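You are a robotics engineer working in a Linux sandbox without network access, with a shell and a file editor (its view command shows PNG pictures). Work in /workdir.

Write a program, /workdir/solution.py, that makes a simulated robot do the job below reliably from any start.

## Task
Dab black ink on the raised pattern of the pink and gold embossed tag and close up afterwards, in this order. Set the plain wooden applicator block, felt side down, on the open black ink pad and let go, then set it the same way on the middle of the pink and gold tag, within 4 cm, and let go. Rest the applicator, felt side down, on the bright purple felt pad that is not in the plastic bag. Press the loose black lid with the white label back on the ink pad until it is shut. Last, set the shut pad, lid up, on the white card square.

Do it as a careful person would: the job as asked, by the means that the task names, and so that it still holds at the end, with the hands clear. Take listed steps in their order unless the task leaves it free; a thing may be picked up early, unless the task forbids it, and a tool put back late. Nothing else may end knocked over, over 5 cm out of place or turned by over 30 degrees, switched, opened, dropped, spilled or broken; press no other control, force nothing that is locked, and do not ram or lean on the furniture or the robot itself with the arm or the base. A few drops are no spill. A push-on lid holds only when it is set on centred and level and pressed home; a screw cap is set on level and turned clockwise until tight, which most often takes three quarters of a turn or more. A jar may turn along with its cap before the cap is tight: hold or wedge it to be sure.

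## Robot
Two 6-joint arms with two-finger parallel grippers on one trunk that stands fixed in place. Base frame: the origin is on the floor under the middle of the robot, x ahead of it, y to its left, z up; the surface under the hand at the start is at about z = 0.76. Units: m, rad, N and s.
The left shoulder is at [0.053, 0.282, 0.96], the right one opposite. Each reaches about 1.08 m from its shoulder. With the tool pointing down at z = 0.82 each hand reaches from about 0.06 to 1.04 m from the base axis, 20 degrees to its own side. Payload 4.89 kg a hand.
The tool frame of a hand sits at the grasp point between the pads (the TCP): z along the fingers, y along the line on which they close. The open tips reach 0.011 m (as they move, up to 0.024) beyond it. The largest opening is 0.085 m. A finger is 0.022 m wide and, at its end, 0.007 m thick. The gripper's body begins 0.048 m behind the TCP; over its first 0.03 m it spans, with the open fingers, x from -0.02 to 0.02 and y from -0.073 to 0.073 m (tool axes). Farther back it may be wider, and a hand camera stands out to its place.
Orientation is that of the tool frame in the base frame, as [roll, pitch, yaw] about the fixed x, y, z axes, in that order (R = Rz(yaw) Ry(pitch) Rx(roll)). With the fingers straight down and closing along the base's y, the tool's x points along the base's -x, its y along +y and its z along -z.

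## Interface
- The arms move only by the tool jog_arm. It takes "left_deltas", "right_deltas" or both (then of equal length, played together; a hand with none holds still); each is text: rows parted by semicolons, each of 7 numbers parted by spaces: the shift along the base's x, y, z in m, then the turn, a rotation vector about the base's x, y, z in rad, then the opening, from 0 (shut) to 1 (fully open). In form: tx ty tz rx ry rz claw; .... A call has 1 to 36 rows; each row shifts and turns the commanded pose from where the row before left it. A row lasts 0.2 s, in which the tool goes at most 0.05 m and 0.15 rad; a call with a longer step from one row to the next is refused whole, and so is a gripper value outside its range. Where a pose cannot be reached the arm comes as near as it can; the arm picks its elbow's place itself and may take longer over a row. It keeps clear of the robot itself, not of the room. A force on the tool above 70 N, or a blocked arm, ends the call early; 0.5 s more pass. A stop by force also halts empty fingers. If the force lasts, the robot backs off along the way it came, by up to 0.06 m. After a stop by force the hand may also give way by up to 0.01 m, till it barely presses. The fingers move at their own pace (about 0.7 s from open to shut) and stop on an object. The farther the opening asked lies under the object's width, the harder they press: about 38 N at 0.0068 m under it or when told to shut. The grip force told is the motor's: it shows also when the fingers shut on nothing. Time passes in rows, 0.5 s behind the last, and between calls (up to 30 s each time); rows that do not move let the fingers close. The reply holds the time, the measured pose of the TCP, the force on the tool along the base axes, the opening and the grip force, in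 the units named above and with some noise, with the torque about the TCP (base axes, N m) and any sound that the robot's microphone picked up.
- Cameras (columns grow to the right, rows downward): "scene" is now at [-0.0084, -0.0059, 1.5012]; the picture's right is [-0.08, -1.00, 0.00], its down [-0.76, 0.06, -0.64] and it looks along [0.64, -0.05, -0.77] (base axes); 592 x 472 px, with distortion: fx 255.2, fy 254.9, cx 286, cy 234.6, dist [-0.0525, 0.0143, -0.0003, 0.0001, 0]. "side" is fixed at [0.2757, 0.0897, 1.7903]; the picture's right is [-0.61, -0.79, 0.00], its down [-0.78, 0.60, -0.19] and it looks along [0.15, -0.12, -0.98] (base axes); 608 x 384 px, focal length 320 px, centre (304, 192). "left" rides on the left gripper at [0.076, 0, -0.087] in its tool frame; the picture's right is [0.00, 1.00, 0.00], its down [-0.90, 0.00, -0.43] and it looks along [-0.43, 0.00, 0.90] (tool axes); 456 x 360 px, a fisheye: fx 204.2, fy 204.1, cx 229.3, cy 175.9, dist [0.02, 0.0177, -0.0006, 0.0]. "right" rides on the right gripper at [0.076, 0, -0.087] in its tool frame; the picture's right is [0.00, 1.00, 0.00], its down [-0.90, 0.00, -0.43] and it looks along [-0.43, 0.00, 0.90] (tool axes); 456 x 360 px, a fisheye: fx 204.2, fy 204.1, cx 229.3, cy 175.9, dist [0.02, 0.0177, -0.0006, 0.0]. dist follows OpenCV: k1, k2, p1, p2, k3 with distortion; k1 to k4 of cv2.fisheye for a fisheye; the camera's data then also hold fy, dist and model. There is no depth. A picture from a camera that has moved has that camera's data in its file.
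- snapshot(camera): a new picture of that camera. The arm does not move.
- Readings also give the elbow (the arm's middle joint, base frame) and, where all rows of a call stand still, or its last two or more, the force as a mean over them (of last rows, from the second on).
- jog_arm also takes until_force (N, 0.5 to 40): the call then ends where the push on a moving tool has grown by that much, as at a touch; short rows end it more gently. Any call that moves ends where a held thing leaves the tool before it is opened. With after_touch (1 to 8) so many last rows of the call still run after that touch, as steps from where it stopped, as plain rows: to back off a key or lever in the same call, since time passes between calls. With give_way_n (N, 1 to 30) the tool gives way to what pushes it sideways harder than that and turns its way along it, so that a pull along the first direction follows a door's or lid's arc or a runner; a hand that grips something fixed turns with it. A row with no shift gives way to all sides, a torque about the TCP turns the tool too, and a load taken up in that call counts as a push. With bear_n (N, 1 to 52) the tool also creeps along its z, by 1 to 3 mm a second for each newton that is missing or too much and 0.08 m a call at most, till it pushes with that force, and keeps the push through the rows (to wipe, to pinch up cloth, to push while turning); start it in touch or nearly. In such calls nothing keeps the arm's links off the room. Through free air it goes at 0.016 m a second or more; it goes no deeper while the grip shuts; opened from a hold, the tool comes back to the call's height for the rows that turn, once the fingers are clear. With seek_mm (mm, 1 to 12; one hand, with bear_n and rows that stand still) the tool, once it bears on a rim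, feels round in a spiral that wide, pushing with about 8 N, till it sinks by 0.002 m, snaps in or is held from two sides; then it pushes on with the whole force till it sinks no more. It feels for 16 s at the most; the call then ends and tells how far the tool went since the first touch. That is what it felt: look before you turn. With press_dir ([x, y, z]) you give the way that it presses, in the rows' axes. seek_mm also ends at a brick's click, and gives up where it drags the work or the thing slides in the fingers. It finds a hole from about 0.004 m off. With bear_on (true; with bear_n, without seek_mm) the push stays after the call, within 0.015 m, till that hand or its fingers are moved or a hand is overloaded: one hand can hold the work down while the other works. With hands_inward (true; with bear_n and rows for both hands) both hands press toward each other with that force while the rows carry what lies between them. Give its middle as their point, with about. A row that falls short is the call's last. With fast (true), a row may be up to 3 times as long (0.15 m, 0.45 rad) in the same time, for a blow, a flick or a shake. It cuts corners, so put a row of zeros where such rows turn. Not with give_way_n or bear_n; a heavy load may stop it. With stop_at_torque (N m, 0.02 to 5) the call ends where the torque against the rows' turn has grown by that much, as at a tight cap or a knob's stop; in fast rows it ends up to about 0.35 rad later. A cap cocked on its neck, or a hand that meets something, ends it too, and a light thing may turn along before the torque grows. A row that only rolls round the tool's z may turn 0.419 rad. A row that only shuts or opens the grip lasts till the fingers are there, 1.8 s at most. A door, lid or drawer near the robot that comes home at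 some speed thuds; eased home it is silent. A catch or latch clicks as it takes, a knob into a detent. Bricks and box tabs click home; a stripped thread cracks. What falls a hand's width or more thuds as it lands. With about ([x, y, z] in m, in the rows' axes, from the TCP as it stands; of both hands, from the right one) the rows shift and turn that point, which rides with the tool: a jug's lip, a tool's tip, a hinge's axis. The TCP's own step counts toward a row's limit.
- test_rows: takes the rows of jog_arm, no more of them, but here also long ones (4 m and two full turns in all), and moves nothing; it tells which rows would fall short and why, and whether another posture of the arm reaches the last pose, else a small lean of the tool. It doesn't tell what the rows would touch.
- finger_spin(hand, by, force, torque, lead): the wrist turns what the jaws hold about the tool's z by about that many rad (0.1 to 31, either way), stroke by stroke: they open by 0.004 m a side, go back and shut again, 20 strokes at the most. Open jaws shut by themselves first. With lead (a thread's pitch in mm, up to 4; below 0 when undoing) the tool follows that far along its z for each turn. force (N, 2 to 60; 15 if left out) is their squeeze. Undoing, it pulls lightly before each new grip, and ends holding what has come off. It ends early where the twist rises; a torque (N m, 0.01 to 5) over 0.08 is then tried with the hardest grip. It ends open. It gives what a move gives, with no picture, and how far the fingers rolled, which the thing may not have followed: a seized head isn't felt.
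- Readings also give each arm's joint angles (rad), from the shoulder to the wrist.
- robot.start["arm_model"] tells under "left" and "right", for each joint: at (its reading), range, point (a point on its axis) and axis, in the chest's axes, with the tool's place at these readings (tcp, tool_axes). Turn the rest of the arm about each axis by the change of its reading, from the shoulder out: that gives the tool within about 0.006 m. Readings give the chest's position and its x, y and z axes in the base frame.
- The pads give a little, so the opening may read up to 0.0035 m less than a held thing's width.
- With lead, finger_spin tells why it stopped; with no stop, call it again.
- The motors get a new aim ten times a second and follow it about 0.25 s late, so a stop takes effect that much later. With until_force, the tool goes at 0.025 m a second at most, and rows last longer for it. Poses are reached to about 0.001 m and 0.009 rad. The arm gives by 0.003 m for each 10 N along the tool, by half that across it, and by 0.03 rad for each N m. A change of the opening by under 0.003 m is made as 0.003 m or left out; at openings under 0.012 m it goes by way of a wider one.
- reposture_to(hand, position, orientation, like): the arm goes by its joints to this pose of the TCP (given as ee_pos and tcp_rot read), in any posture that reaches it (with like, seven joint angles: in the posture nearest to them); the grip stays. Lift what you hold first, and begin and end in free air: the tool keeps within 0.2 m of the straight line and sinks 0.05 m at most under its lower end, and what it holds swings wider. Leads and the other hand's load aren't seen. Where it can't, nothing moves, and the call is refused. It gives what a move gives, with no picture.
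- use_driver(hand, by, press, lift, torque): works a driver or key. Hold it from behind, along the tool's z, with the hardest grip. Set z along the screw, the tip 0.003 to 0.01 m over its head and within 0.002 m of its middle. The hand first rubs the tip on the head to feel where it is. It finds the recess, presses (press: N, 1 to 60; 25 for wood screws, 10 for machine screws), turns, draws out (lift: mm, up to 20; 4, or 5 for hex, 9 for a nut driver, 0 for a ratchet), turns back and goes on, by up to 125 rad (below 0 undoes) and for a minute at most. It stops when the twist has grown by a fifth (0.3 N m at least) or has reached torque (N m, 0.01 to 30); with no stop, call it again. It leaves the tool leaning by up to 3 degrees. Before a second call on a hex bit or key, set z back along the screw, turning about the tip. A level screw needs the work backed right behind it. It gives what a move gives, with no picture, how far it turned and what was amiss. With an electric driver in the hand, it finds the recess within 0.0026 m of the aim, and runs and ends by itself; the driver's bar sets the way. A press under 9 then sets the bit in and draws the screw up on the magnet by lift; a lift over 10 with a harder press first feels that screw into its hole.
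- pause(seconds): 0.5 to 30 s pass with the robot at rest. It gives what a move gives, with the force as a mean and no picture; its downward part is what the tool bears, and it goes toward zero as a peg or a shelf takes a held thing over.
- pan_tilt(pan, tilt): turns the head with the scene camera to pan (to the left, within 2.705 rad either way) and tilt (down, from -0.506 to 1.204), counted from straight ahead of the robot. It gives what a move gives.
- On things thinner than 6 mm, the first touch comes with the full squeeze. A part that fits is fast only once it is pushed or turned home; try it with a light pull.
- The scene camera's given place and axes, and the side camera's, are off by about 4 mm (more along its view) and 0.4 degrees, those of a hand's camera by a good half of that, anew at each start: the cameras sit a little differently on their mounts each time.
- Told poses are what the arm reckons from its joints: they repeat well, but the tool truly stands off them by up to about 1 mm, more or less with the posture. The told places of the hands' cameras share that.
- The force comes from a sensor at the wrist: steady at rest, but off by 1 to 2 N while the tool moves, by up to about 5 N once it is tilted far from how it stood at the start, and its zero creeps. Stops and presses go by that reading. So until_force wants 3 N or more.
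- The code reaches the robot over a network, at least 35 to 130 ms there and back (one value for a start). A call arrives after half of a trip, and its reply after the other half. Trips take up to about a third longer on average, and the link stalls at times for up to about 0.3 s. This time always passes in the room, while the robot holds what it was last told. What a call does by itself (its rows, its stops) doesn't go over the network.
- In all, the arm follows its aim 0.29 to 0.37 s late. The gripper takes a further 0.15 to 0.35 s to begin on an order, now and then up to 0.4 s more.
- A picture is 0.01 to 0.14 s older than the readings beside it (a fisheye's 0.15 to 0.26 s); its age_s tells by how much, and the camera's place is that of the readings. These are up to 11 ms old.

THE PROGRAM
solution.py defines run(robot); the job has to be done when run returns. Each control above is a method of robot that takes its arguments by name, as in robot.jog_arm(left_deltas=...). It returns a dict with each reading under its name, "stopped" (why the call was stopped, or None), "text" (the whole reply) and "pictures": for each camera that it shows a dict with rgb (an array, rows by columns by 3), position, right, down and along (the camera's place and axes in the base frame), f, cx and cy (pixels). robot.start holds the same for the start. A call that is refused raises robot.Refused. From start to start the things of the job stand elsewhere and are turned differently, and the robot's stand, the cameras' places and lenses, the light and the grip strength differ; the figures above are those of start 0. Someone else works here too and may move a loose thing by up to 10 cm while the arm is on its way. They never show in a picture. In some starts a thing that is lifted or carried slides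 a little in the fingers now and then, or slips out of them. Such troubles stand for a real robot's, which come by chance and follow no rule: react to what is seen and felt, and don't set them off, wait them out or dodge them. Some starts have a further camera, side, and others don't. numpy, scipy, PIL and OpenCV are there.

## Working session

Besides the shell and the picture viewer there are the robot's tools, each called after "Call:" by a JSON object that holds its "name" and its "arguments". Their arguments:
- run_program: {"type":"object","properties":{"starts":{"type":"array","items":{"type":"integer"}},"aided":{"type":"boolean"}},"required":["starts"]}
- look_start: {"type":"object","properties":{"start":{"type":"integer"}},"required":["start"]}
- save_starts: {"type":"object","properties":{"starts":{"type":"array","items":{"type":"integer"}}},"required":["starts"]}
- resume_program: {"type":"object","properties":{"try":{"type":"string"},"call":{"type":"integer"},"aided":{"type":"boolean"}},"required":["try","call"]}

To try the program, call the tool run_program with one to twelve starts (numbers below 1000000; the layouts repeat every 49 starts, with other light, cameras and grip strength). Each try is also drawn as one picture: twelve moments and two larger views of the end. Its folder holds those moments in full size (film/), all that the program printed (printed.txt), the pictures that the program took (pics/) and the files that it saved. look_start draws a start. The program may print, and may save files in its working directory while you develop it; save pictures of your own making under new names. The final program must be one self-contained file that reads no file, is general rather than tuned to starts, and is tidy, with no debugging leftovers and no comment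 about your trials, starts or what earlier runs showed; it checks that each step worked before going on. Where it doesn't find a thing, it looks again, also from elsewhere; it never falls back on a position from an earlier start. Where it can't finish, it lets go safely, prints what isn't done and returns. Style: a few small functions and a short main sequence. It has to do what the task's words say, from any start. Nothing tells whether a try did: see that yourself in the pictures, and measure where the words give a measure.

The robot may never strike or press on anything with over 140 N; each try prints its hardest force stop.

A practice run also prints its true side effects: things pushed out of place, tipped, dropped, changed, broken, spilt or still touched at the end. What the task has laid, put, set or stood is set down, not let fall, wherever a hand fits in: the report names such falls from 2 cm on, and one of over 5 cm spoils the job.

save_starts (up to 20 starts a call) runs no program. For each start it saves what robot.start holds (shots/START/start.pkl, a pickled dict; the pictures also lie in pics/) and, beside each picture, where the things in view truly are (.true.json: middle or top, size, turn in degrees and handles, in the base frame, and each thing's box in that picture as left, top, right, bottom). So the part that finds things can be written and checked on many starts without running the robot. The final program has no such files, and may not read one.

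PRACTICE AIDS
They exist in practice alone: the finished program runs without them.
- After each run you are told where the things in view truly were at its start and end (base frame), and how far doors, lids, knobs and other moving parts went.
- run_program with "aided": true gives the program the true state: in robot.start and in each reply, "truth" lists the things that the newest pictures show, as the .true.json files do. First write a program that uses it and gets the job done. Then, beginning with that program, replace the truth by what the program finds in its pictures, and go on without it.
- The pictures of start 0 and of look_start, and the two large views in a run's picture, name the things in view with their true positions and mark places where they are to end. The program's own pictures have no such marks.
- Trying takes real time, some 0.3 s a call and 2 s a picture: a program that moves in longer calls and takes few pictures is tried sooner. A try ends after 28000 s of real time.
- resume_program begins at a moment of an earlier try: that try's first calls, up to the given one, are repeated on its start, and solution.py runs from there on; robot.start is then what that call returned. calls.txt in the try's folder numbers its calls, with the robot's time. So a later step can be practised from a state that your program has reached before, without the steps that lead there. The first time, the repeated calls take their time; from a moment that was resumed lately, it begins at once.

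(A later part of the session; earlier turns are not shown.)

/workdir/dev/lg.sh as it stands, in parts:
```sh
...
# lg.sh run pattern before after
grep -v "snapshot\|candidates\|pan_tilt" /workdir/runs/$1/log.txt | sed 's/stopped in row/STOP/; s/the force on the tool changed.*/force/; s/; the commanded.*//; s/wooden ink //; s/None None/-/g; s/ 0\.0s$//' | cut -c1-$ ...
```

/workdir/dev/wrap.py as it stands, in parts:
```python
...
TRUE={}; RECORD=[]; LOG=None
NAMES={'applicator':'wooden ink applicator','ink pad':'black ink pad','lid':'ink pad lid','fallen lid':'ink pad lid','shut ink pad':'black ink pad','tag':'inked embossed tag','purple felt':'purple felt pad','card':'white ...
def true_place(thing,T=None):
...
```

```bash
cd /workdir; grep -v "snapshot\|candidates\|pan_tilt\|MOVED speck\|MOVED black felt" runs/042_start215/log.txt | sed 's/stopped in row/STOP/; s/the force on the tool changed.*/force/; s/; the commanded.*//; s/wooden ink //; s/None None/-/g' | cut -c1-150 | awk '/PLAN lid/{exit} {print}' | grep -v "^[0-9]* [lr] [0-9]*  t.*0.08[45][0-9]$" | sed -n '5,200p' | grep -v "recognise ink\|recognise tag" | cut -c1-140
```

```text
   PLAN applicator ink pad left 0.056 [ 0.784  0.197  0.788 -0.606  0.   ] [ 0.646 -0.208  0.804 -0.102  0.   ] 0.0 [[0.8, 0.104], [0.751, 0
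13 l 4  t 36.8 [0.7836, 0.197, 0.8185] [-34.7  -0. ] [-0.3, 0.2, 0.6] 0.0704
14 l 6 5 t 38.8 [0.7833, 0.197, 0.7881] [-34.7  -0. ] [-0.7, 0.3, 0.2] 0.0704
15 l 1  t 41.1 [0.7834, 0.1971, 0.7884] [-34.7  -0. ] [-1.1, 0.3, -0.2] 0.056
   MOVED applicator [0.785, 0.2, 0.773] 55.0 -> [0.783, 0.197, 0.773] 55.0 0 None
16 l 8  t 43.5 [0.7836, 0.1973, 0.8028] [-34.7  -0. ] [-0.6, 0.3, -0.8] 0.056
   MOVED applicator [0.783, 0.197, 0.773] 55.0 -> [0.783, 0.197, 0.787] 55.0 0 None
   MOVED stained craft sheet [0.747, 0.173, 0.761] None -> [0.747, 0.173, 0.766] - 0.779
17 r 24  t 50.1 [0.7995, 0.1038, 0.8114] [64.8 34.2] [-1.1, -0.9, 1.2] 0.0
18 r 18 4 t 53.9 [0.7998, 0.1035, 0.7865] [64.7 34.3] [-0.7, -0.6, 2.7] 0.0 STOP 16 (right hand): force
19 r 2  t 55.1 [0.7998, 0.1035, 0.7864] [64.8 34.4] [-1.9, -1.0, 7.0] 0.0
20 l 36  t 63.1 [0.7752, 0.2316, 0.8084] [-34.7  -0. ] [-0.2, -0.3, -1.0] 0.056
   MOVED applicator [0.783, 0.197, 0.788] 55.0 -> [0.775, 0.232, 0.781] 55.0 1 None
   MOVED stained craft sheet [0.747, 0.174, 0.766] None -> [0.745, 0.175, 0.761] - 0.768
21 l 36  t 71.1 [0.7667, 0.266, 0.8131] [-34.7  -0. ] [-0.2, -0.9, -0.6] 0.056
   MOVED applicator [0.775, 0.232, 0.781] 55.0 -> [0.767, 0.266, 0.786] 55.0 1 None
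22 l 36  t 79.1 [0.7586, 0.3006, 0.8157] [-34.7  -0. ] [-0.9, -0.6, -0.6] 0.056
   MOVED applicator [0.767, 0.266, 0.786] 55.0 -> [0.759, 0.301, 0.788] 55.0 1 None
23 l 35  t 86.9 [0.7516, 0.3331, 0.8226] [-34.7  -0. ] [-0.8, -0.5, -0.8] 0.056
   MOVED applicator [0.759, 0.301, 0.788] 55.0 -> [0.751, 0.334, 0.795] 55.0 1 None
24 r 25  t 92.7 [0.36, -0.5198, 1.0] [-0.   0.1] [0.3, 0.1, 0.0] 0.0
25 l 24  t 95.3 [0.7197, 0.1217, 0.8228] [-23.7  -0.1] [-0.9, 0.2, -0.2] 0.0483 STOP 11 (left hand): the held thing left the tool
   MOVED applicator [0.752, 0.333, 0.795] 55.0 -> [0.725, 0.157, 0.771] 61.0 0 None
PRINT Could not set the applicator on the ink pad: STOP 11 (left hand): the held thing left the tool
26 l 1  t 96.5 [0.7195, 0.1209, 0.8228] [-23.7  -0.1] [-0.7, 0.7, 0.3] 0.0704
27 l 2  t 97.6 [0.7196, 0.121, 0.8627] [-23.7  -0. ] [-0.6, 0.6, -0.8] 0.0704
28 l 18  t 102.0 [0.3595, 0.5193, 1.0002] [-0.1 -0. ] [-0.5, -0.1, -0.1] 0.0704
   recognise applicator [0.7223, 0.1542, 0.76, 1.0584] true [0.725, 0.157, 0.757, 1.065] err 3.9 mm -0.4 deg 0.3s
   PLAN applicator ink pad right 0.036 [0.722 0.154 0.791 1.058 0.   ] [ 0.646 -0.208  0.807  1.468  0.   ] 0.0 [[0.738, 0.248], [0.69, 0.01
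   recognise applicator [0.7256, 0.1573, 0.76, 1.0617] true [0.725, 0.157, 0.757, 1.065] err 0.7 mm -0.2 deg 0.3s
   PLAN applicator ink pad right 0.036 [0.726 0.157 0.791 1.062 0.   ] [ 0.646 -0.208  0.807  1.468  0.   ] 0.0 [[0.742, 0.251], [0.691, 0.0
36 r 6  t 124.2 [0.7255, 0.1574, 0.8209] [60.9  0. ] [-0.1, -0.2, 0.3] 0.0506
37 r 6 5 t 126.2 [0.7258, 0.1574, 0.791] [60.8 -0. ] [-0.4, 0.3, -0.1] 0.0506
38 r 1  t 128.3 [0.7257, 0.1574, 0.7911] [60.8 -0. ] [-0.4, 0.3, 0.3] 0.0358
39 r 8  t 130.6 [0.7257, 0.1574, 0.8064] [60.8 -0. ] [-0.1, 0.1, -0.4] 0.0358
   MOVED applicator [0.726, 0.156, 0.771] 61.0 -> [0.726, 0.157, 0.786] 61.0 0 None
40 l 22  t 137.0 [0.7412, 0.2505, 0.8117] [-64.6  34.5] [-0.2, -0.6, 0.3] 0.0
41 l 18 4 t 140.8 [0.7416, 0.2505, 0.7875] [-64.4  34.5] [-0.5, -0.2, 1.8] 0.0 STOP 16 (left hand): force
42 l 2  t 141.9 [0.7416, 0.2505, 0.7873] [-64.5  34.6] [-1.9, -0.5, 7.2] 0.0
43 r 36  t 149.9 [0.7175, 0.1227, 0.8126] [60.8 -0. ] [0.0, 0.1, -0.4] 0.0358
   MOVED applicator [0.725, 0.157, 0.786] 61.0 -> [0.718, 0.122, 0.789] 61.0 1 None
44 r 36  t 157.9 [0.7097, 0.0883, 0.8171] [60.8 -0. ] [-0.1, 0.5, 0.0] 0.0358
   MOVED applicator [0.718, 0.122, 0.789] 61.0 -> [0.71, 0.087, 0.79] 61.0 1 None
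45 r 36  t 165.9 [0.7014, 0.0538, 0.8188] [60.8 -0. ] [0.6, -0.2, -0.2] 0.0358
   MOVED applicator [0.71, 0.087, 0.79] 61.0 -> [0.701, 0.053, 0.791] 61.0 1 None
46 r 36  t 173.9 [0.6937, 0.0204, 0.8239] [60.8 -0. ] [0.3, 0.1, -0.8] 0.0358
   MOVED applicator [0.701, 0.053, 0.791] 61.0 -> [0.694, 0.02, 0.797] 61.0 1 None
47 r 9  t 176.5 [0.6913, 0.0115, 0.8258] [60.8 -0. ] [-0.3, -0.6, -0.4] 0.0358
   MOVED applicator [0.694, 0.02, 0.797] 61.0 -> [0.691, 0.011, 0.798] 61.0 1 None
48 l 23  t 181.9 [0.3593, 0.5196, 1.0] [-0.   0.2] [-0.6, 0.3, -0.6] 0.0
49 r 9  t 184.5 [0.6483, -0.1834, 0.8262] [84.2 -0. ] [-0.1, -0.1, 0.0] 0.0358
   MOVED applicator [0.691, 0.011, 0.798] 61.0 -> [0.648, -0.184, 0.799] 84.0 1 None
   confirm ink pad [0.643, -0.2078, 0.76, 1.4685] true [0.644, -0.21, 0.76, -1.676] err 2.4 mm 0.1 deg 0.1s
51 r 2  t 185.8 [0.6426, -0.2078, 0.8266] [84.2 -0. ] [-0.2, 0.0, -0.4] 0.0358
   MOVED applicator [0.648, -0.184, 0.799] 84.0 -> [0.643, -0.209, 0.799] 84.0 1 None
52 r 17 3.5 t 188.1 [0.6426, -0.2077, 0.8148] [84.2 -0.1] [0.5, -0.3, 0.5] 0.0358 STOP 8 (right hand): force
   MOVED applicator [0.643, -0.209, 0.799] 84.0 -> [0.643, -0.209, 0.787] 84.0 1 None
53 r 1  t 189.5 [0.6425, -0.2077, 0.8148] [84.2 -0.1] [0.3, -0.3, -0.3] 0.0499
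54 r 2  t 190.7 [0.6431, -0.2078, 0.8542] [84.2 -0.1] [0.2, -0.3, -0.4] 0.0499
   recognise applicator [0.643, -0.2081, 0.776, 1.4605] true [0.643, -0.209, 0.773, 1.466] err 0.9 mm -0.3 deg 0.3s
   PLAN applicator tag left 0.036 [ 0.643 -0.208  0.807 -1.681  0.   ] [0.5   0.449 0.792 0.005 0.   ] 1.05 None 1.0s
   recognise applicator [0.6405, -0.2101, 0.776, 1.4629] true [0.643, -0.209, 0.773, 1.466] err 2.7 mm -0.2 deg 0.3s
   PLAN applicator tag left 0.036 [ 0.641 -0.21   0.807 -1.679  0.   ] [0.5   0.449 0.792 0.005 0.   ] 1.05 None 0.0s
62 l 4  t 211.7 [0.6402, -0.2104, 0.8372] [-96.3   0.3] [-1.4, 0.1, 0.4] 0.0499
63 l 6 5 t 213.7 [0.64, -0.2104, 0.8073] [-96.3   0.3] [-0.8, -0.1, 0.1] 0.0499
64 l 1  t 215.8 [0.6399, -0.2104, 0.8072] [-96.3   0.3] [-0.8, -0.1, 0.2] 0.0358
   MOVED applicator [0.643, -0.209, 0.787] 84.0 -> [0.64, -0.208, 0.787] 83.0 0 None
65 l 28  t 222.2 [0.5241, 0.4489, 0.8265] [0.5 0.3] [-0.6, 0.3, -0.6] 0.0358
   confirm tag [0.4999, 0.4493, 0.76, 2.0998] true [0.499, 0.451, 0.76, 2.112] err 1.9 mm -0.7 deg 0.1s
67 l 2  t 223.5 [0.4997, 0.4492, 0.8257] [0.4 0.3] [-0.2, -0.2, -0.3] 0.0358
68 l 24 3.5 t 228.1 [0.4992, 0.4491, 0.7915] [0.4 0.3] [-0.6, 0.8, -0.1] 0.0358 STOP 20 (left hand): force
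69 l 1  t 229.4 [0.4992, 0.4491, 0.7915] [0.4 0.3] [-0.9, 0.7, -0.2] 0.0499
70 l 2  t 230.6 [0.4994, 0.4491, 0.8314] [0.4 0.3] [-0.3, 0.3, -0.4] 0.0499
   MOVED applicator [0.64, -0.208, 0.787] 83.0 -> [0.497, 0.449, 0.771] -180.0 0 None
   recognise applicator [0.4958, 0.4472, 0.761, -0.0022] true [0.497, 0.449, 0.758, -3.142] err 2.1 mm -0.1 deg 0.3s
   recognise purple felt [0.9173, 0.1699, 0.76, 2.2511] true [0.916, 0.174, 0.76, -0.842] err 4.3 mm -2.8 deg 0.2s
   PLAN applicator purple felt left 0.036 [ 0.494  0.447  0.793 -0.002  0.09 ] [ 0.916  0.171  0.794 -0.89   0.09 ] 3.14 None 2.1s
   recognise applicator [0.4956, 0.4472, 0.761, 3.1281] true [0.497, 0.449, 0.758, -3.142] err 2.3 mm -0.8 deg 0.3s
   PLAN applicator purple felt left 0.036 [ 0.494  0.447  0.793 -0.014  0.09 ] [ 0.916  0.171  0.794 -0.89   0.09 ] 0.0 None 0.0s
77 l 4  t 245.1 [0.4931, 0.4467, 0.823] [-0.5  5. ] [-0.5, 0.5, 0.0] 0.0499
78 l 6 5 t 247.1 [0.4934, 0.4468, 0.7928] [-0.5  5. ] [-0.9, 0.2, 0.3] 0.0499
79 l 1  t 249.2 [0.4932, 0.4469, 0.7928] [-0.5  5.5] [-0.7, 0.3, 0.1] 0.0358
80 l 24  t 254.7 [0.931, 0.1507, 0.8271] [-50.8   5.4] [0.0, 0.2, -0.6] 0.0358
   MOVED applicator [0.497, 0.447, 0.771] 180.0 -> [0.934, 0.149, 0.805] 129.0 0 None
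   confirm purple felt [0.9169, 0.1685, 0.76, 2.2511] true [0.916, 0.174, 0.76, -0.842] err 5.6 mm -2.8 deg 0.0s
82 l 2  t 256.1 [0.9153, 0.169, 0.8265] [-50.7   5.5] [-0.8, 0.1, -0.3] 0.0358
   MOVED applicator [0.934, 0.149, 0.805] 129.0 -> [0.918, 0.167, 0.804] 129.0 0 None
83 l 24 3.5 t 260.8 [0.9153, 0.1687, 0.7926] [-50.9   5.4] [-0.6, 0.0, 1.5] 0.0358 STOP 21 (left hand): force
   MOVED applicator [0.918, 0.167, 0.804] 129.0 -> [0.918, 0.167, 0.77] 129.0 1 None
   MOVED purple felt pad [0.916, 0.174, 0.761] None -> [0.933, 0.185, 0.766] - 0.774
84 l 1  t 262.2 [0.9153, 0.1687, 0.7926] [-50.9   5.4] [-0.5, -0.1, 0.9] 0.0499
   MOVED applicator [0.918, 0.167, 0.77] 129.0 -> [0.922, 0.171, 0.771] 126.0 2 None
   MOVED purple felt pad [0.933, 0.185, 0.766] None -> [0.938, 0.188, 0.767] - 0.778
85 l 2  t 263.4 [0.9155, 0.1689, 0.8324] [-50.8   5.5] [0.0, 0.7, -0.8] 0.0499
   MOVED applicator [0.922, 0.171, 0.771] 126.0 -> [0.927, 0.17, 0.773] 132.0 11 None
   MOVED purple felt pad [0.938, 0.188, 0.767] None -> [0.939, 0.19, 0.77] - 0.78
   recognise applicator [0.9242, 0.1669, 0.762, 2.2837] true [0.927, 0.17, 0.757, 2.304] err 4.2 mm -1.2 deg 0.4s
   recognise purple felt None true [0.939, 0.19, 0.76, -1.134]  0.2s
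   recognise lid [0.469, 0.047, 0.76, 4.7108] true [0.47, 0.05, 0.76, -1.571] err 3.2 mm -0.1 deg 2.1s
```

```bash
cd /workdir/dev; ls; cat build.sh; wc -l head.py see.py motion.py job.py wrap.py; cat head.py
```

```text
a.png
aided1.py
aidlib.py
b.png
base.py
build.sh
cam.py
col.npy
data.py
exp_down.py
exp_drop.py
exp_felt.py
exp_fine.py
exp_press.py
exp_seek.py
exp_side.py
exp_slide.py
exp_slow.py
exp_stretch.py
exp_tips.py
exp_wipe.py
h.png
head.py
job.py
job_v1.py
kin.py
lg.sh
lib.py
m0.png
m12.png
m24.png
m36.png
motion.py
motion_v1.py
moved.py
offsets.json
see.py
see_truth.py
show.py
t_app.py
t_app2.py
t_bias.py
t_cal.py
t_col.py
t_conf.py
t_false.py
t_gone.py
t_lid.py
t_lid2.py
t_lid3.py
t_over.py
t_over2.py
t_over3.py
t_over4.py
t_over5.py
t_plan.py
t_rec.py
t_rec2.py
t_shut.py
t_shut2.py
t_shut3.py
truth.py
v.png
v_conf.py
wrap.py
wrap_v1.py
#!/bin/bash
# usage: build.sh truth|dev|final
cd /workdir
case $1 in
 truth) cat dev/head.py dev/see_truth.py dev/motion.py dev/job.py dev/wrap.py > solution.py;;
 dev) cat dev/head.py dev/see.py dev/motion.py dev/job.py dev/wrap.py > solution.py;;
 final) cat dev/head.py dev/see.py dev/motion.py dev/job.py > solution.py;;
esac
python3 -m py_compile solution.py
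  107 head.py
  176 see.py
  119 motion.py
  318 job.py
   79 wrap.py
  799 total
"""Ink the embossed tag with the applicator, put the applicator by, shut the ink pad and set it on the card."""
from collections import namedtuple
from functools import lru_cache
from itertools import product

import cv2
import numpy as np
from scipy.ndimage import map_coordinates
from scipy.optimize import minimize
from scipy.spatial.transform import Rotation

TABLE = 0.76
WORK_AREA = (0.25, -0.45), (1.1, 0.52)
TRAVEL_Z = TABLE + 0.12   # an empty hand passes over the things on the table at this height
CARRY = 0.035             # a carried thing is kept this low, so that a slip does no harm
OVERSHOOT = 0.025         # so far past a target the hand camera sees it behind the carried thing
OPEN = 0.085

# A thing's place is [x, y, z of its foot, yaw of its long side]. A hand's pose is [x, y, z, yaw, tilt].
# A thing is known by its outlines: boxes that stand out by one of their tints, compared at gap inside and outside.
# The plainer it is, the more any lettering or pattern on its top counts against the likeness.
Thing = namedtuple('Thing', 'name length width height gap least_likeness plainness outlines')
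Outline = namedtuple('Outline', 'tints length width bottom top offset', defaults=(0.0, 0.0, 0.0))


def lidded(name, height):
    label = Outline(('white',), 0.066, 0.0525, height, height, offset=0.0082)
    frame = Outline(('blue', 'dark'), 0.096, 0.066, height - 0.012, height)
    return Thing(name, 0.096, 0.066, height, 0.004, 0.62, 0, (label, frame))


APPLICATOR = Thing('applicator', 0.056, 0.036, 0.0235, 0.005, 0.45, 2.5, (Outline(('yellow', 'smooth'), 0.056, 0.036, 0.016, 0.0235),))
PAD = Thing('ink pad', 0.096, 0.066, 0.016, 0.005, 0.52, 1, (Outline(('dark blue',), 0.096, 0.066, 0.0, 0.008),))
LID = lidded('lid', 0.012)
SHUT_PAD = lidded('shut ink pad', 0.021)
FALLEN_LID = Thing('fallen lid', 0.112, 0.066, 0.02, 0.004, 0.55, 0, (Outline(('white',), 0.066, 0.0525, 0.02, 0.02),))
TAG = Thing('tag', 0.158, 0.079, 0.001, 0.011, 0.35, 0, (Outline(('bright',), 0.158, 0.079), Outline(('speckled',), 0.158, 0.079)))
FELT = Thing('purple felt', 0.04, 0.029, 0.002, 0.004, 0.75, 0, (Outline(('purple',), 0.04, 0.029, 0.0, 0.001),))
CARD = Thing('card', 0.1, 0.1, 0.002, 0.008, 0.62, 1, (Outline(('bright',), 0.1, 0.1, 0.0, 0.002),))
SHEET = Thing('craft sheet', 0.28, 0.22, 0.0, 0.02, 0.6, 0, (Outline(('bright',), 0.28, 0.22),))


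class Trouble(Exception):
    """Something did not go as planned; the step can be tried again."""


def require(condition, complaint):
    if not condition:
        raise Trouble(complaint)


# ---------------------------------------------------------------- geometry

def wrap(angle, period=2 * np.pi):
    return (angle + period / 2) % period - period / 2


def turned(xy, angle):
    return np.asarray(xy) @ [[np.cos(angle), np.sin(angle)], [-np.sin(angle), np.cos(angle)]]


def distance(a, b):
    return np.hypot(a[0] - b[0], a[1] - b[1])


def direction(a, b):
    return (b[:2] - a[:2]) / distance(a, b)


def covers(thing, place, xy, margin=0.0):
    """Whether xy lies within the thing's outline, widened by margin."""
    local = np.abs(turned(xy - place[:2], -place[3]))
    return np.all(local < np.array([thing.length, thing.width]) / 2 + margin, axis=-1)


def footprint(thing, place, margin=0.0):
    """A grid of points over the thing's outline, widened by margin."""
    half = np.array([thing.length, thing.width]) / 2 + margin
    return place[:2] + turned(list(product(*np.linspace(-half, half, 5).T)), place[3])


def tool_axes(yaw, tilt):
    """Fingers down and closing level, leaning by tilt so that they point out along yaw."""
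    return Rotation.from_euler('yz', [-tilt, yaw]).as_matrix() @ np.diag([-1.0, 1.0, -1.0])


def overhang(opening):
    """How far the fingertips reach beyond the TCP."""
    return 0.011 + 0.055 * (np.sqrt(1 - ((opening / 2 - 0.005) / 0.057) ** 2) - 0.753)


def tip_pose(xy, z, yaw, tilt, opening):
    """The hand's pose that has the fingertips over xy, their lowest edge at z."""
    contact = np.r_[xy, z + 0.011 * np.sin(tilt) + 0.008 * np.cos(tilt)]
    return np.r_[contact - tool_axes(yaw, tilt)[:, 2] * (overhang(opening) - 0.008), yaw, tilt]


def shifted(pose, ahead=0.0, up=0.0):
    return pose + np.r_[turned([ahead, 0], pose[3]), up, 0, 0]


def taken_along(what, before, after):
    """Where a place or pose ends up when it rides with something that goes from before to after."""
    turn = after[3] - before[3]
    return np.r_[after[:2] + turned(what[:2] - before[:2], turn), what[2] + after[2] - before[2], what[3] + turn, what[4:]]
```

```bash
cd /workdir/dev; cat see.py
```

```text
# ---------------------------------------------------------------- seeing

def tints(rgb):
    """Colour measures, each scaled so that a clear edge of its things is a step of 1 or more."""
    rgb = rgb.astype(np.float32)
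    red, green, blue = np.moveaxis(np.log(rgb + 10), -1, 0)
    reddish, yellowish = np.moveaxis(-np.diff(np.log(rgb + 25)), -1, 0).copy()
    grey = rgb.mean(axis=2)
    bright = np.log(grey + 10)
    white = grey / np.percentile(grey, 99) / 0.3
    bluish = (blue - (red + green) / 2) / 0.1
    speckled = cv2.medianBlur(cv2.blur(np.abs(reddish - cv2.medianBlur(reddish, 5)), (3, 3)), 5) / 0.025
    return {'bright': bright / 0.5,
            'white': white,
            'dark': -white,
            'blue': bluish,
            'dark blue': bluish - 8 * np.maximum(bright - np.median(bright[grey > 8]) - 0.7, 0),
            'teal': (np.median(reddish) - reddish) / 0.2,
            'yellow': yellowish / 0.12,
            'orange': np.maximum(reddish + yellowish - np.median(reddish + yellowish) - 0.25, 0) / 0.25,
            'purple': (np.minimum(red, blue) - green) / 0.4,
            'speckled': speckled,
            'smooth': -speckled}


class View:
    """A picture with its camera, less the parts that are to be left out."""

    def __init__(self, picture):
        self.picture = picture
        self.position = np.array(picture['position'])
        self.axes = np.array([picture['right'], picture['down'], picture['along']])
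        self.tints = tints(picture['rgb'])
        self.hidden = np.zeros(picture['rgb'].shape[:2], np.uint8)
        self.blurred = {}

    def project(self, points):
        x, y, z = np.moveaxis((points - self.position) @ self.axes.T, -1, 0)
        camera, k = self.picture, self.picture['dist']
        if camera['model'] == 'fisheye':
            radius = np.hypot(x, y) + 1e-9
            angle = np.arctan2(radius, z)
            scale = angle * np.polyval([k[3], k[2], k[1], k[0], 1], angle ** 2) / radius
        else:
            z = np.maximum(z, 0.01)
            scale = np.polyval([k[4], k[1], k[0], 1], (x * x + y * y) / z ** 2) / z
        return np.stack([camera['f'] * scale * x + camera['cx'], camera['fy'] * scale * y + camera['cy']], -1)

    def pixel(self, place):
        """The size of a pixel at this place."""
        return np.linalg.norm(place[:3] - self.position) / self.picture['f']

    def without_hand(self):
        """Leave out the fingers, and the black around a hand camera's circle."""
        down, right = (np.indices(self.hidden.shape).T - [self.picture['cy'], self.picture['cx']]).T / self.picture['f']
        self.hidden[(down > 0.08) | (np.hypot(down, right) > 1.06)] = 1
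        return self

    def without_press(self):
        """Leave out the teal embossing press: it is too tall for a hand to look at anything on it."""
        teal = (cv2.GaussianBlur(self.tints['teal'], (0, 0), 1) > 1).astype(np.float32)
        self.hidden[cv2.GaussianBlur(teal, (0, 0), 8) > 0.25] = 1
        return self

    def without(self, thing, place):
        """Leave out what lies behind the thing."""
        points = np.vstack([np.insert(footprint(thing, place, 0.004), 2, place[2] + up, axis=1) for up in (0, thing.height)])
        cv2.fillConvexPoly(self.hidden, cv2.convexHull(self.project(points).astype(np.int32)), 1)
        return self

    def sample(self, tint, blur, points):
        """The tint at these points, blurred by so many pixels; NaN where they can't be seen."""
        if (tint, blur) not in self.blurred:
            self.blurred[tint, blur] = np.where(self.hidden, np.nan, cv2.GaussianBlur(self.tints[tint], (0, 0), blur))
        pixels = np.moveaxis(self.project(points), -1, 0)[::-1]
        return map_coordinates(self.blurred[tint, blur], pixels, order=1, cval=np.nan)

    def steps(self, thing, places, gap, count):
        """How much more tint there is at gap inside the thing's outlines than outside: by place, side and point."""
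        blur = round(max(0.7, 0.4 * gap / self.pixel(places.mean(axis=0))), 1)
        x, y, z, yaw = places.T[:, :, None, None]
        outward = np.exp(1j * yaw) * 1j ** np.arange(4)[:, None]
        found = []
        for outline in thing.outlines:
            half = np.array([outline.length, outline.width] * 2)[:, None] / 2
            along = (np.roll(half, 1) - gap) * np.linspace(-0.9, 0.9, count)
            edge = x + 1j * y + outline.offset * np.exp(1j * yaw) + outward * (half + 1j * along)
            faces_camera = ((complex(*self.position[:2]) - edge) / outward).real > 0
            height = z + np.where(faces_camera, outline.bottom, outline.top)
            pairs = np.array([np.stack([xy.real, xy.imag, height], -1) for xy in (edge + gap * outward, edge - gap * outward)])
            found.append(np.max([np.diff(self.sample(tint, blur, pairs), axis=0)[0] for tint in outline.tints], axis=0))
        return np.concatenate(found, axis=1)

    def likeness(self, thing, places, gap, count=5):
        """Up to 1: how well the thing's sides in view show at these places. Also the share of them that is in view."""
        steps = np.tanh(self.steps(thing, places, gap, count))
        seen = np.isfinite(steps).sum(axis=2)
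        mean = np.nansum(steps, axis=(1, 2)) / np.maximum(seen.sum(axis=1), 1)
        sides = np.sort(np.where(seen > count / 4, np.nansum(steps, axis=2) / np.maximum(seen, 1), 1))
        weakest = sides[:, :2 * len(thing.outlines) - 1].mean(axis=1)
        return (mean + weakest) / 2, seen.mean(axis=1) / count

    def mottling(self, thing, place):
        """How much lettering or pattern the thing's top shows. Grain along its length doesn't count."""
        grid = np.meshgrid(np.linspace(-0.37, 0.37, 29) * thing.length, np.linspace(-0.3, 0.3, 12) * thing.width)
        top = self.sample('bright', 0.7, place[:3] + np.insert(turned(np.dstack(grid), place[3]), 2, thing.height, axis=2))
        ripple = top[:, 3:-3] - (top[:, :-6] + top[:, 6:]) / 2
        return np.sqrt(np.nansum(ripple ** 2) / max(np.isfinite(ripple).sum(), 1))

    def fit(self, thing, place, gap, free=(0, 1, 3)):
        """The place near this one at which the thing's outlines are sharpest. Only its free coordinates change."""
        units = np.diag([gap, gap, 2 * gap, 2 * gap / thing.length])[list(free)]
        seen = np.isfinite(self.steps(thing, place[None], 1.5 * gap, 24))

        def dullness(change):
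            return -np.nansum(np.tanh(self.steps(thing, (place + change @ units)[None], gap, 24)[seen] / 4))

        simplex = np.vstack([np.zeros(len(units)), 0.7 * np.eye(len(units))])
        options = dict(initial_simplex=simplex, xatol=0.02, fatol=1)
        return place + minimize(dullness, simplex[0], method='Nelder-Mead', options=options).x @ units

    def refine(self, thing, place, free=(0, 1, 3)):
        for gap in np.geomspace(thing.gap, max(thing.gap / 5, 1.5 * self.pixel(place)), 3):
            place = self.fit(thing, place, gap, free)
        return place

    def search(self, thing, low, high, z, gap):
        """The three likeliest places of the thing between the corners low and high, best first, with their likeness."""
        xy = np.array(list(product(*(np.arange(a, b, gap) for a, b in zip(low, high)))))
        tint = np.nan_to_num(self.sample(thing.outlines[0].tints[0], 2.0, np.insert(xy, 2, z + thing.height, axis=1)), nan=-99)
        xy = xy[np.argsort(-tint)[:int(0.4 * len(xy))]]
        yaws = np.arange(0, np.pi * (2 if thing.outlines[0].offset else 1), 2 * gap / thing.length)
        places = np.c_[np.repeat(xy, len(yaws), axis=0), np.full(len(xy) * len(yaws), z), np.tile(yaws, len(xy))]
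        scores = np.concatenate([np.prod(self.likeness(thing, part, gap), axis=0) for part in np.array_split(places, 8)])
        found = []
        for _ in range(3):
            best = places[np.argmax(scores)]
            scores[distance(places.T, best) < thing.width] = -1
            place = self.fit(thing, best, gap)
            found.append((np.prod(self.likeness(thing, place[None], gap, 12)), place))
        return sorted(found, key=lambda entry: -entry[0])


def candidates(picture, thing):
    """Where the head camera's picture suggests that the thing is, the likeliest place first."""
    view = View(picture).without_press()
    if thing is not APPLICATOR:
        return [place for _, place in view.search(thing, *WORK_AREA, TABLE, thing.width / 7)]
    # From afar the applicator is told from the other wooden things by its depth of colour.
    from_afar = thing._replace(outlines=[thing.outlines[0]._replace(tints=['orange'])])
    return sorted((place for _, place in view.search(from_afar, *WORK_AREA, TABLE, thing.gap)),
                  key=lambda place: -view.sample('orange', 1.0, place[:3] + [[0, 0, 0.02]])[0])


def recognise(picture, thing, near, z):
    """The thing's place in a hand camera's picture, if it is within 0.12 m of near."""
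    view = View(picture).without_hand()
    for likeness, place in view.search(thing, near - 0.12, near + 0.12, z, thing.gap):
        if likeness - thing.plainness * view.mottling(thing, place) > thing.least_likeness:
            return view.refine(thing, place)
    return None


def confirm(picture, thing, place, behind):
    """The thing's exact place, if what shows of it behind the carried thing has stayed where it was."""
    view = View(picture).without_hand().without(*behind)
    found = view.refine(thing, place, free=(0, 1))
    likeness, share_seen = view.likeness(thing, found[None], thing.gap, 12)
    return found if likeness > 0.2 and share_seen > 0.15 and distance(found, place) < 0.005 + 2 * thing.gap else None


def lid_in_fingers(picture, expected):
    """The exact place of the carried lid, which may have slid a little."""
    return View(picture).refine(LID, expected, free=(0, 1, 2, 3))
```

```bash
cd /workdir/dev; cat motion.py
```

```text
# ---------------------------------------------------------------- arms

class Arm:
    """One hand, with its commanded pose and its latest readings."""

    def __init__(self, robot, name):
        self.robot, self.name = robot, name
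        self.side = 1 if name == 'left' else -1
        self.model = robot.start['arm_model'][name]
        self.chest = np.array(robot.start['chest position'])
        self.base = self.chest + self.model['point'][0]
        self.reply = robot.start
        self.opening = OPEN
        self.pose = self.measured()
        self.rest = np.array([0.36, 0.52 * self.side, 1.0, 0, 0])

    def measured(self):
        axes = Rotation.from_euler('xyz', self.reply[self.name + '_tcp_rot']).as_matrix()
        return np.r_[self.reply[self.name + '_ee_pos'], np.arctan2(-axes[0, 1], axes[1, 1]), np.arcsin(-axes[2, 0])]

    def holds(self, width):
        return abs(self.reply[self.name + '_gripper_width'] - width) < 0.004

    def bearing(self, place):
        return np.arctan2(place[1] - self.base[1], place[0] - self.base[0])

    def facing(self, place, yaw):
        """This yaw or its opposite, whichever twists the wrist less at this place."""
        return self.bearing(place) + wrap(yaw - self.bearing(place), np.pi)

    def forward(self, joints):
        """The TCP, the tool's axes and the Jacobian at these joint angles."""
        turn, shift, axes, points = np.eye(3), self.chest, [], []
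        for axis, point, angle in zip(self.model['axis'], self.model['point'], joints - self.model['at']):
            axes.append(turn @ axis)
            points.append(turn @ point + shift)
            joint = cv2.Rodrigues(np.multiply(axis, angle))[0]
            shift, turn = shift + turn @ (point - joint @ point), turn @ joint
        tcp = turn @ self.model['tcp'] + shift
        jacobian = np.c_[np.cross(axes, tcp - points), 0.3 * np.array(axes)].T
        return tcp, turn @ np.transpose(self.model['tool_axes']), jacobian

    def reaches(self, pose):
        """Whether the arm gets there with its elbow and wrist away from their ends."""
        joints, wanted = np.array(self.model['at']), tool_axes(*pose[3:])
        for _ in range(25):
            tcp, axes, jacobian = self.forward(joints)
            error = np.r_[pose[:3] - tcp, 0.3 * cv2.Rodrigues(wanted @ axes.T)[0].ravel()]
            if np.linalg.norm(error) < 5e-4:
                return 0.25 < joints[3] < 2.8 and abs(joints[5] - np.pi / 2) < 1.1 and abs(joints[6]) < 2.3
            change = jacobian.T @ np.linalg.solve(jacobian @ jacobian.T + 1e-4 * np.eye(6), error)
            joints = np.clip(joints + change * min(1, 0.5 / np.abs(change).max()), *np.transpose(self.model['range']))
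        return False

    def jog(self, rows, **options):
        text = ';'.join(' '.join('%.4f' % v for v in [*row, self.opening / OPEN]) for row in rows)
        self.reply = self.robot.jog_arm(**{self.name + '_deltas': text}, **options)

    def move(self, *goals, step=0.04, **options):
        """Go straight through the goals. Trouble if the arm is stopped or falls short."""
        path = [self.pose]
        for goal in goals:
            way = goal - path[-1]
            count = int(max(np.linalg.norm(way[:3]) / step, np.linalg.norm(way[3:]) / 0.14)) + 1
            path += list(np.linspace(path[-1], goal, count + 1)[1:])
        path = np.round(path, 4)   # as the robot rounds its rows
        for first in range(0, len(path) - 1, 36):
            part = path[first:first + 37]
            self.jog([np.r_[b[:3] - a[:3], cv2.Rodrigues(tool_axes(*b[3:]) @ tool_axes(*a[3:]).T)[0].ravel()]
                      for a, b in zip(part, part[1:])], **options)
            self.pose = part[-1]
            if self.reply['stopped'] or np.linalg.norm(self.measured()[:3] - self.pose[:3]) > 0.008:
                self.pose = self.measured()
                raise Trouble(self.reply['stopped'] or 'the %s hand fell short' % self.name)

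    def at_height(self, z):
        return np.r_[self.pose[:2], z, self.pose[3:]]

    def travel(self, goal):
        """Move the empty hand to goal over the things on the table; to and from its rest, by the table's near side."""
        path = [self.at_height(max(self.pose[2], TRAVEL_Z)), np.r_[goal[:2], max(goal[2], TRAVEL_Z), goal[3:]], goal]
        if min(distance(self.pose, self.rest), distance(goal, self.rest)) < 0.01:
            path.insert(1, np.array([0.48, 0.22 * self.side, 0.96, 0, 0]))
        self.move(*path)

    def lower(self, z, force=4, step=0.003):
        """Go down towards z. True if the hand was stopped on the way."""
        start = self.pose
        try:
            self.move(self.at_height(z), step=step, until_force=force)
        except Trouble:
            self.pose = np.r_[start[:2], self.pose[2], start[3:]]
            return True
        return False

    def grip(self, opening):
        self.opening = min(opening, OPEN)
        self.jog([np.zeros(6)])

    def close_on(self, take, width):
        """Come down around a thing of this width and grip it. True if it is held."""
        self.opening = width + 0.014
        self.travel(shifted(take, up=0.03))
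        if self.lower(take[2], force=5, step=0.005):
            if self.pose[2] - take[2] > 0.01:
                return False
            self.move(shifted(self.pose, up=0.003))
        self.grip(width - 0.008)
        return self.holds(width)

    def park(self):
        """Stand aside, clear of the work and of the scene camera's view."""
        if distance(self.pose, self.rest) > 0.01:
            self.travel(self.rest)

    def picture(self):
        return self.robot.snapshot(camera=self.name)['pictures'][self.name]
```

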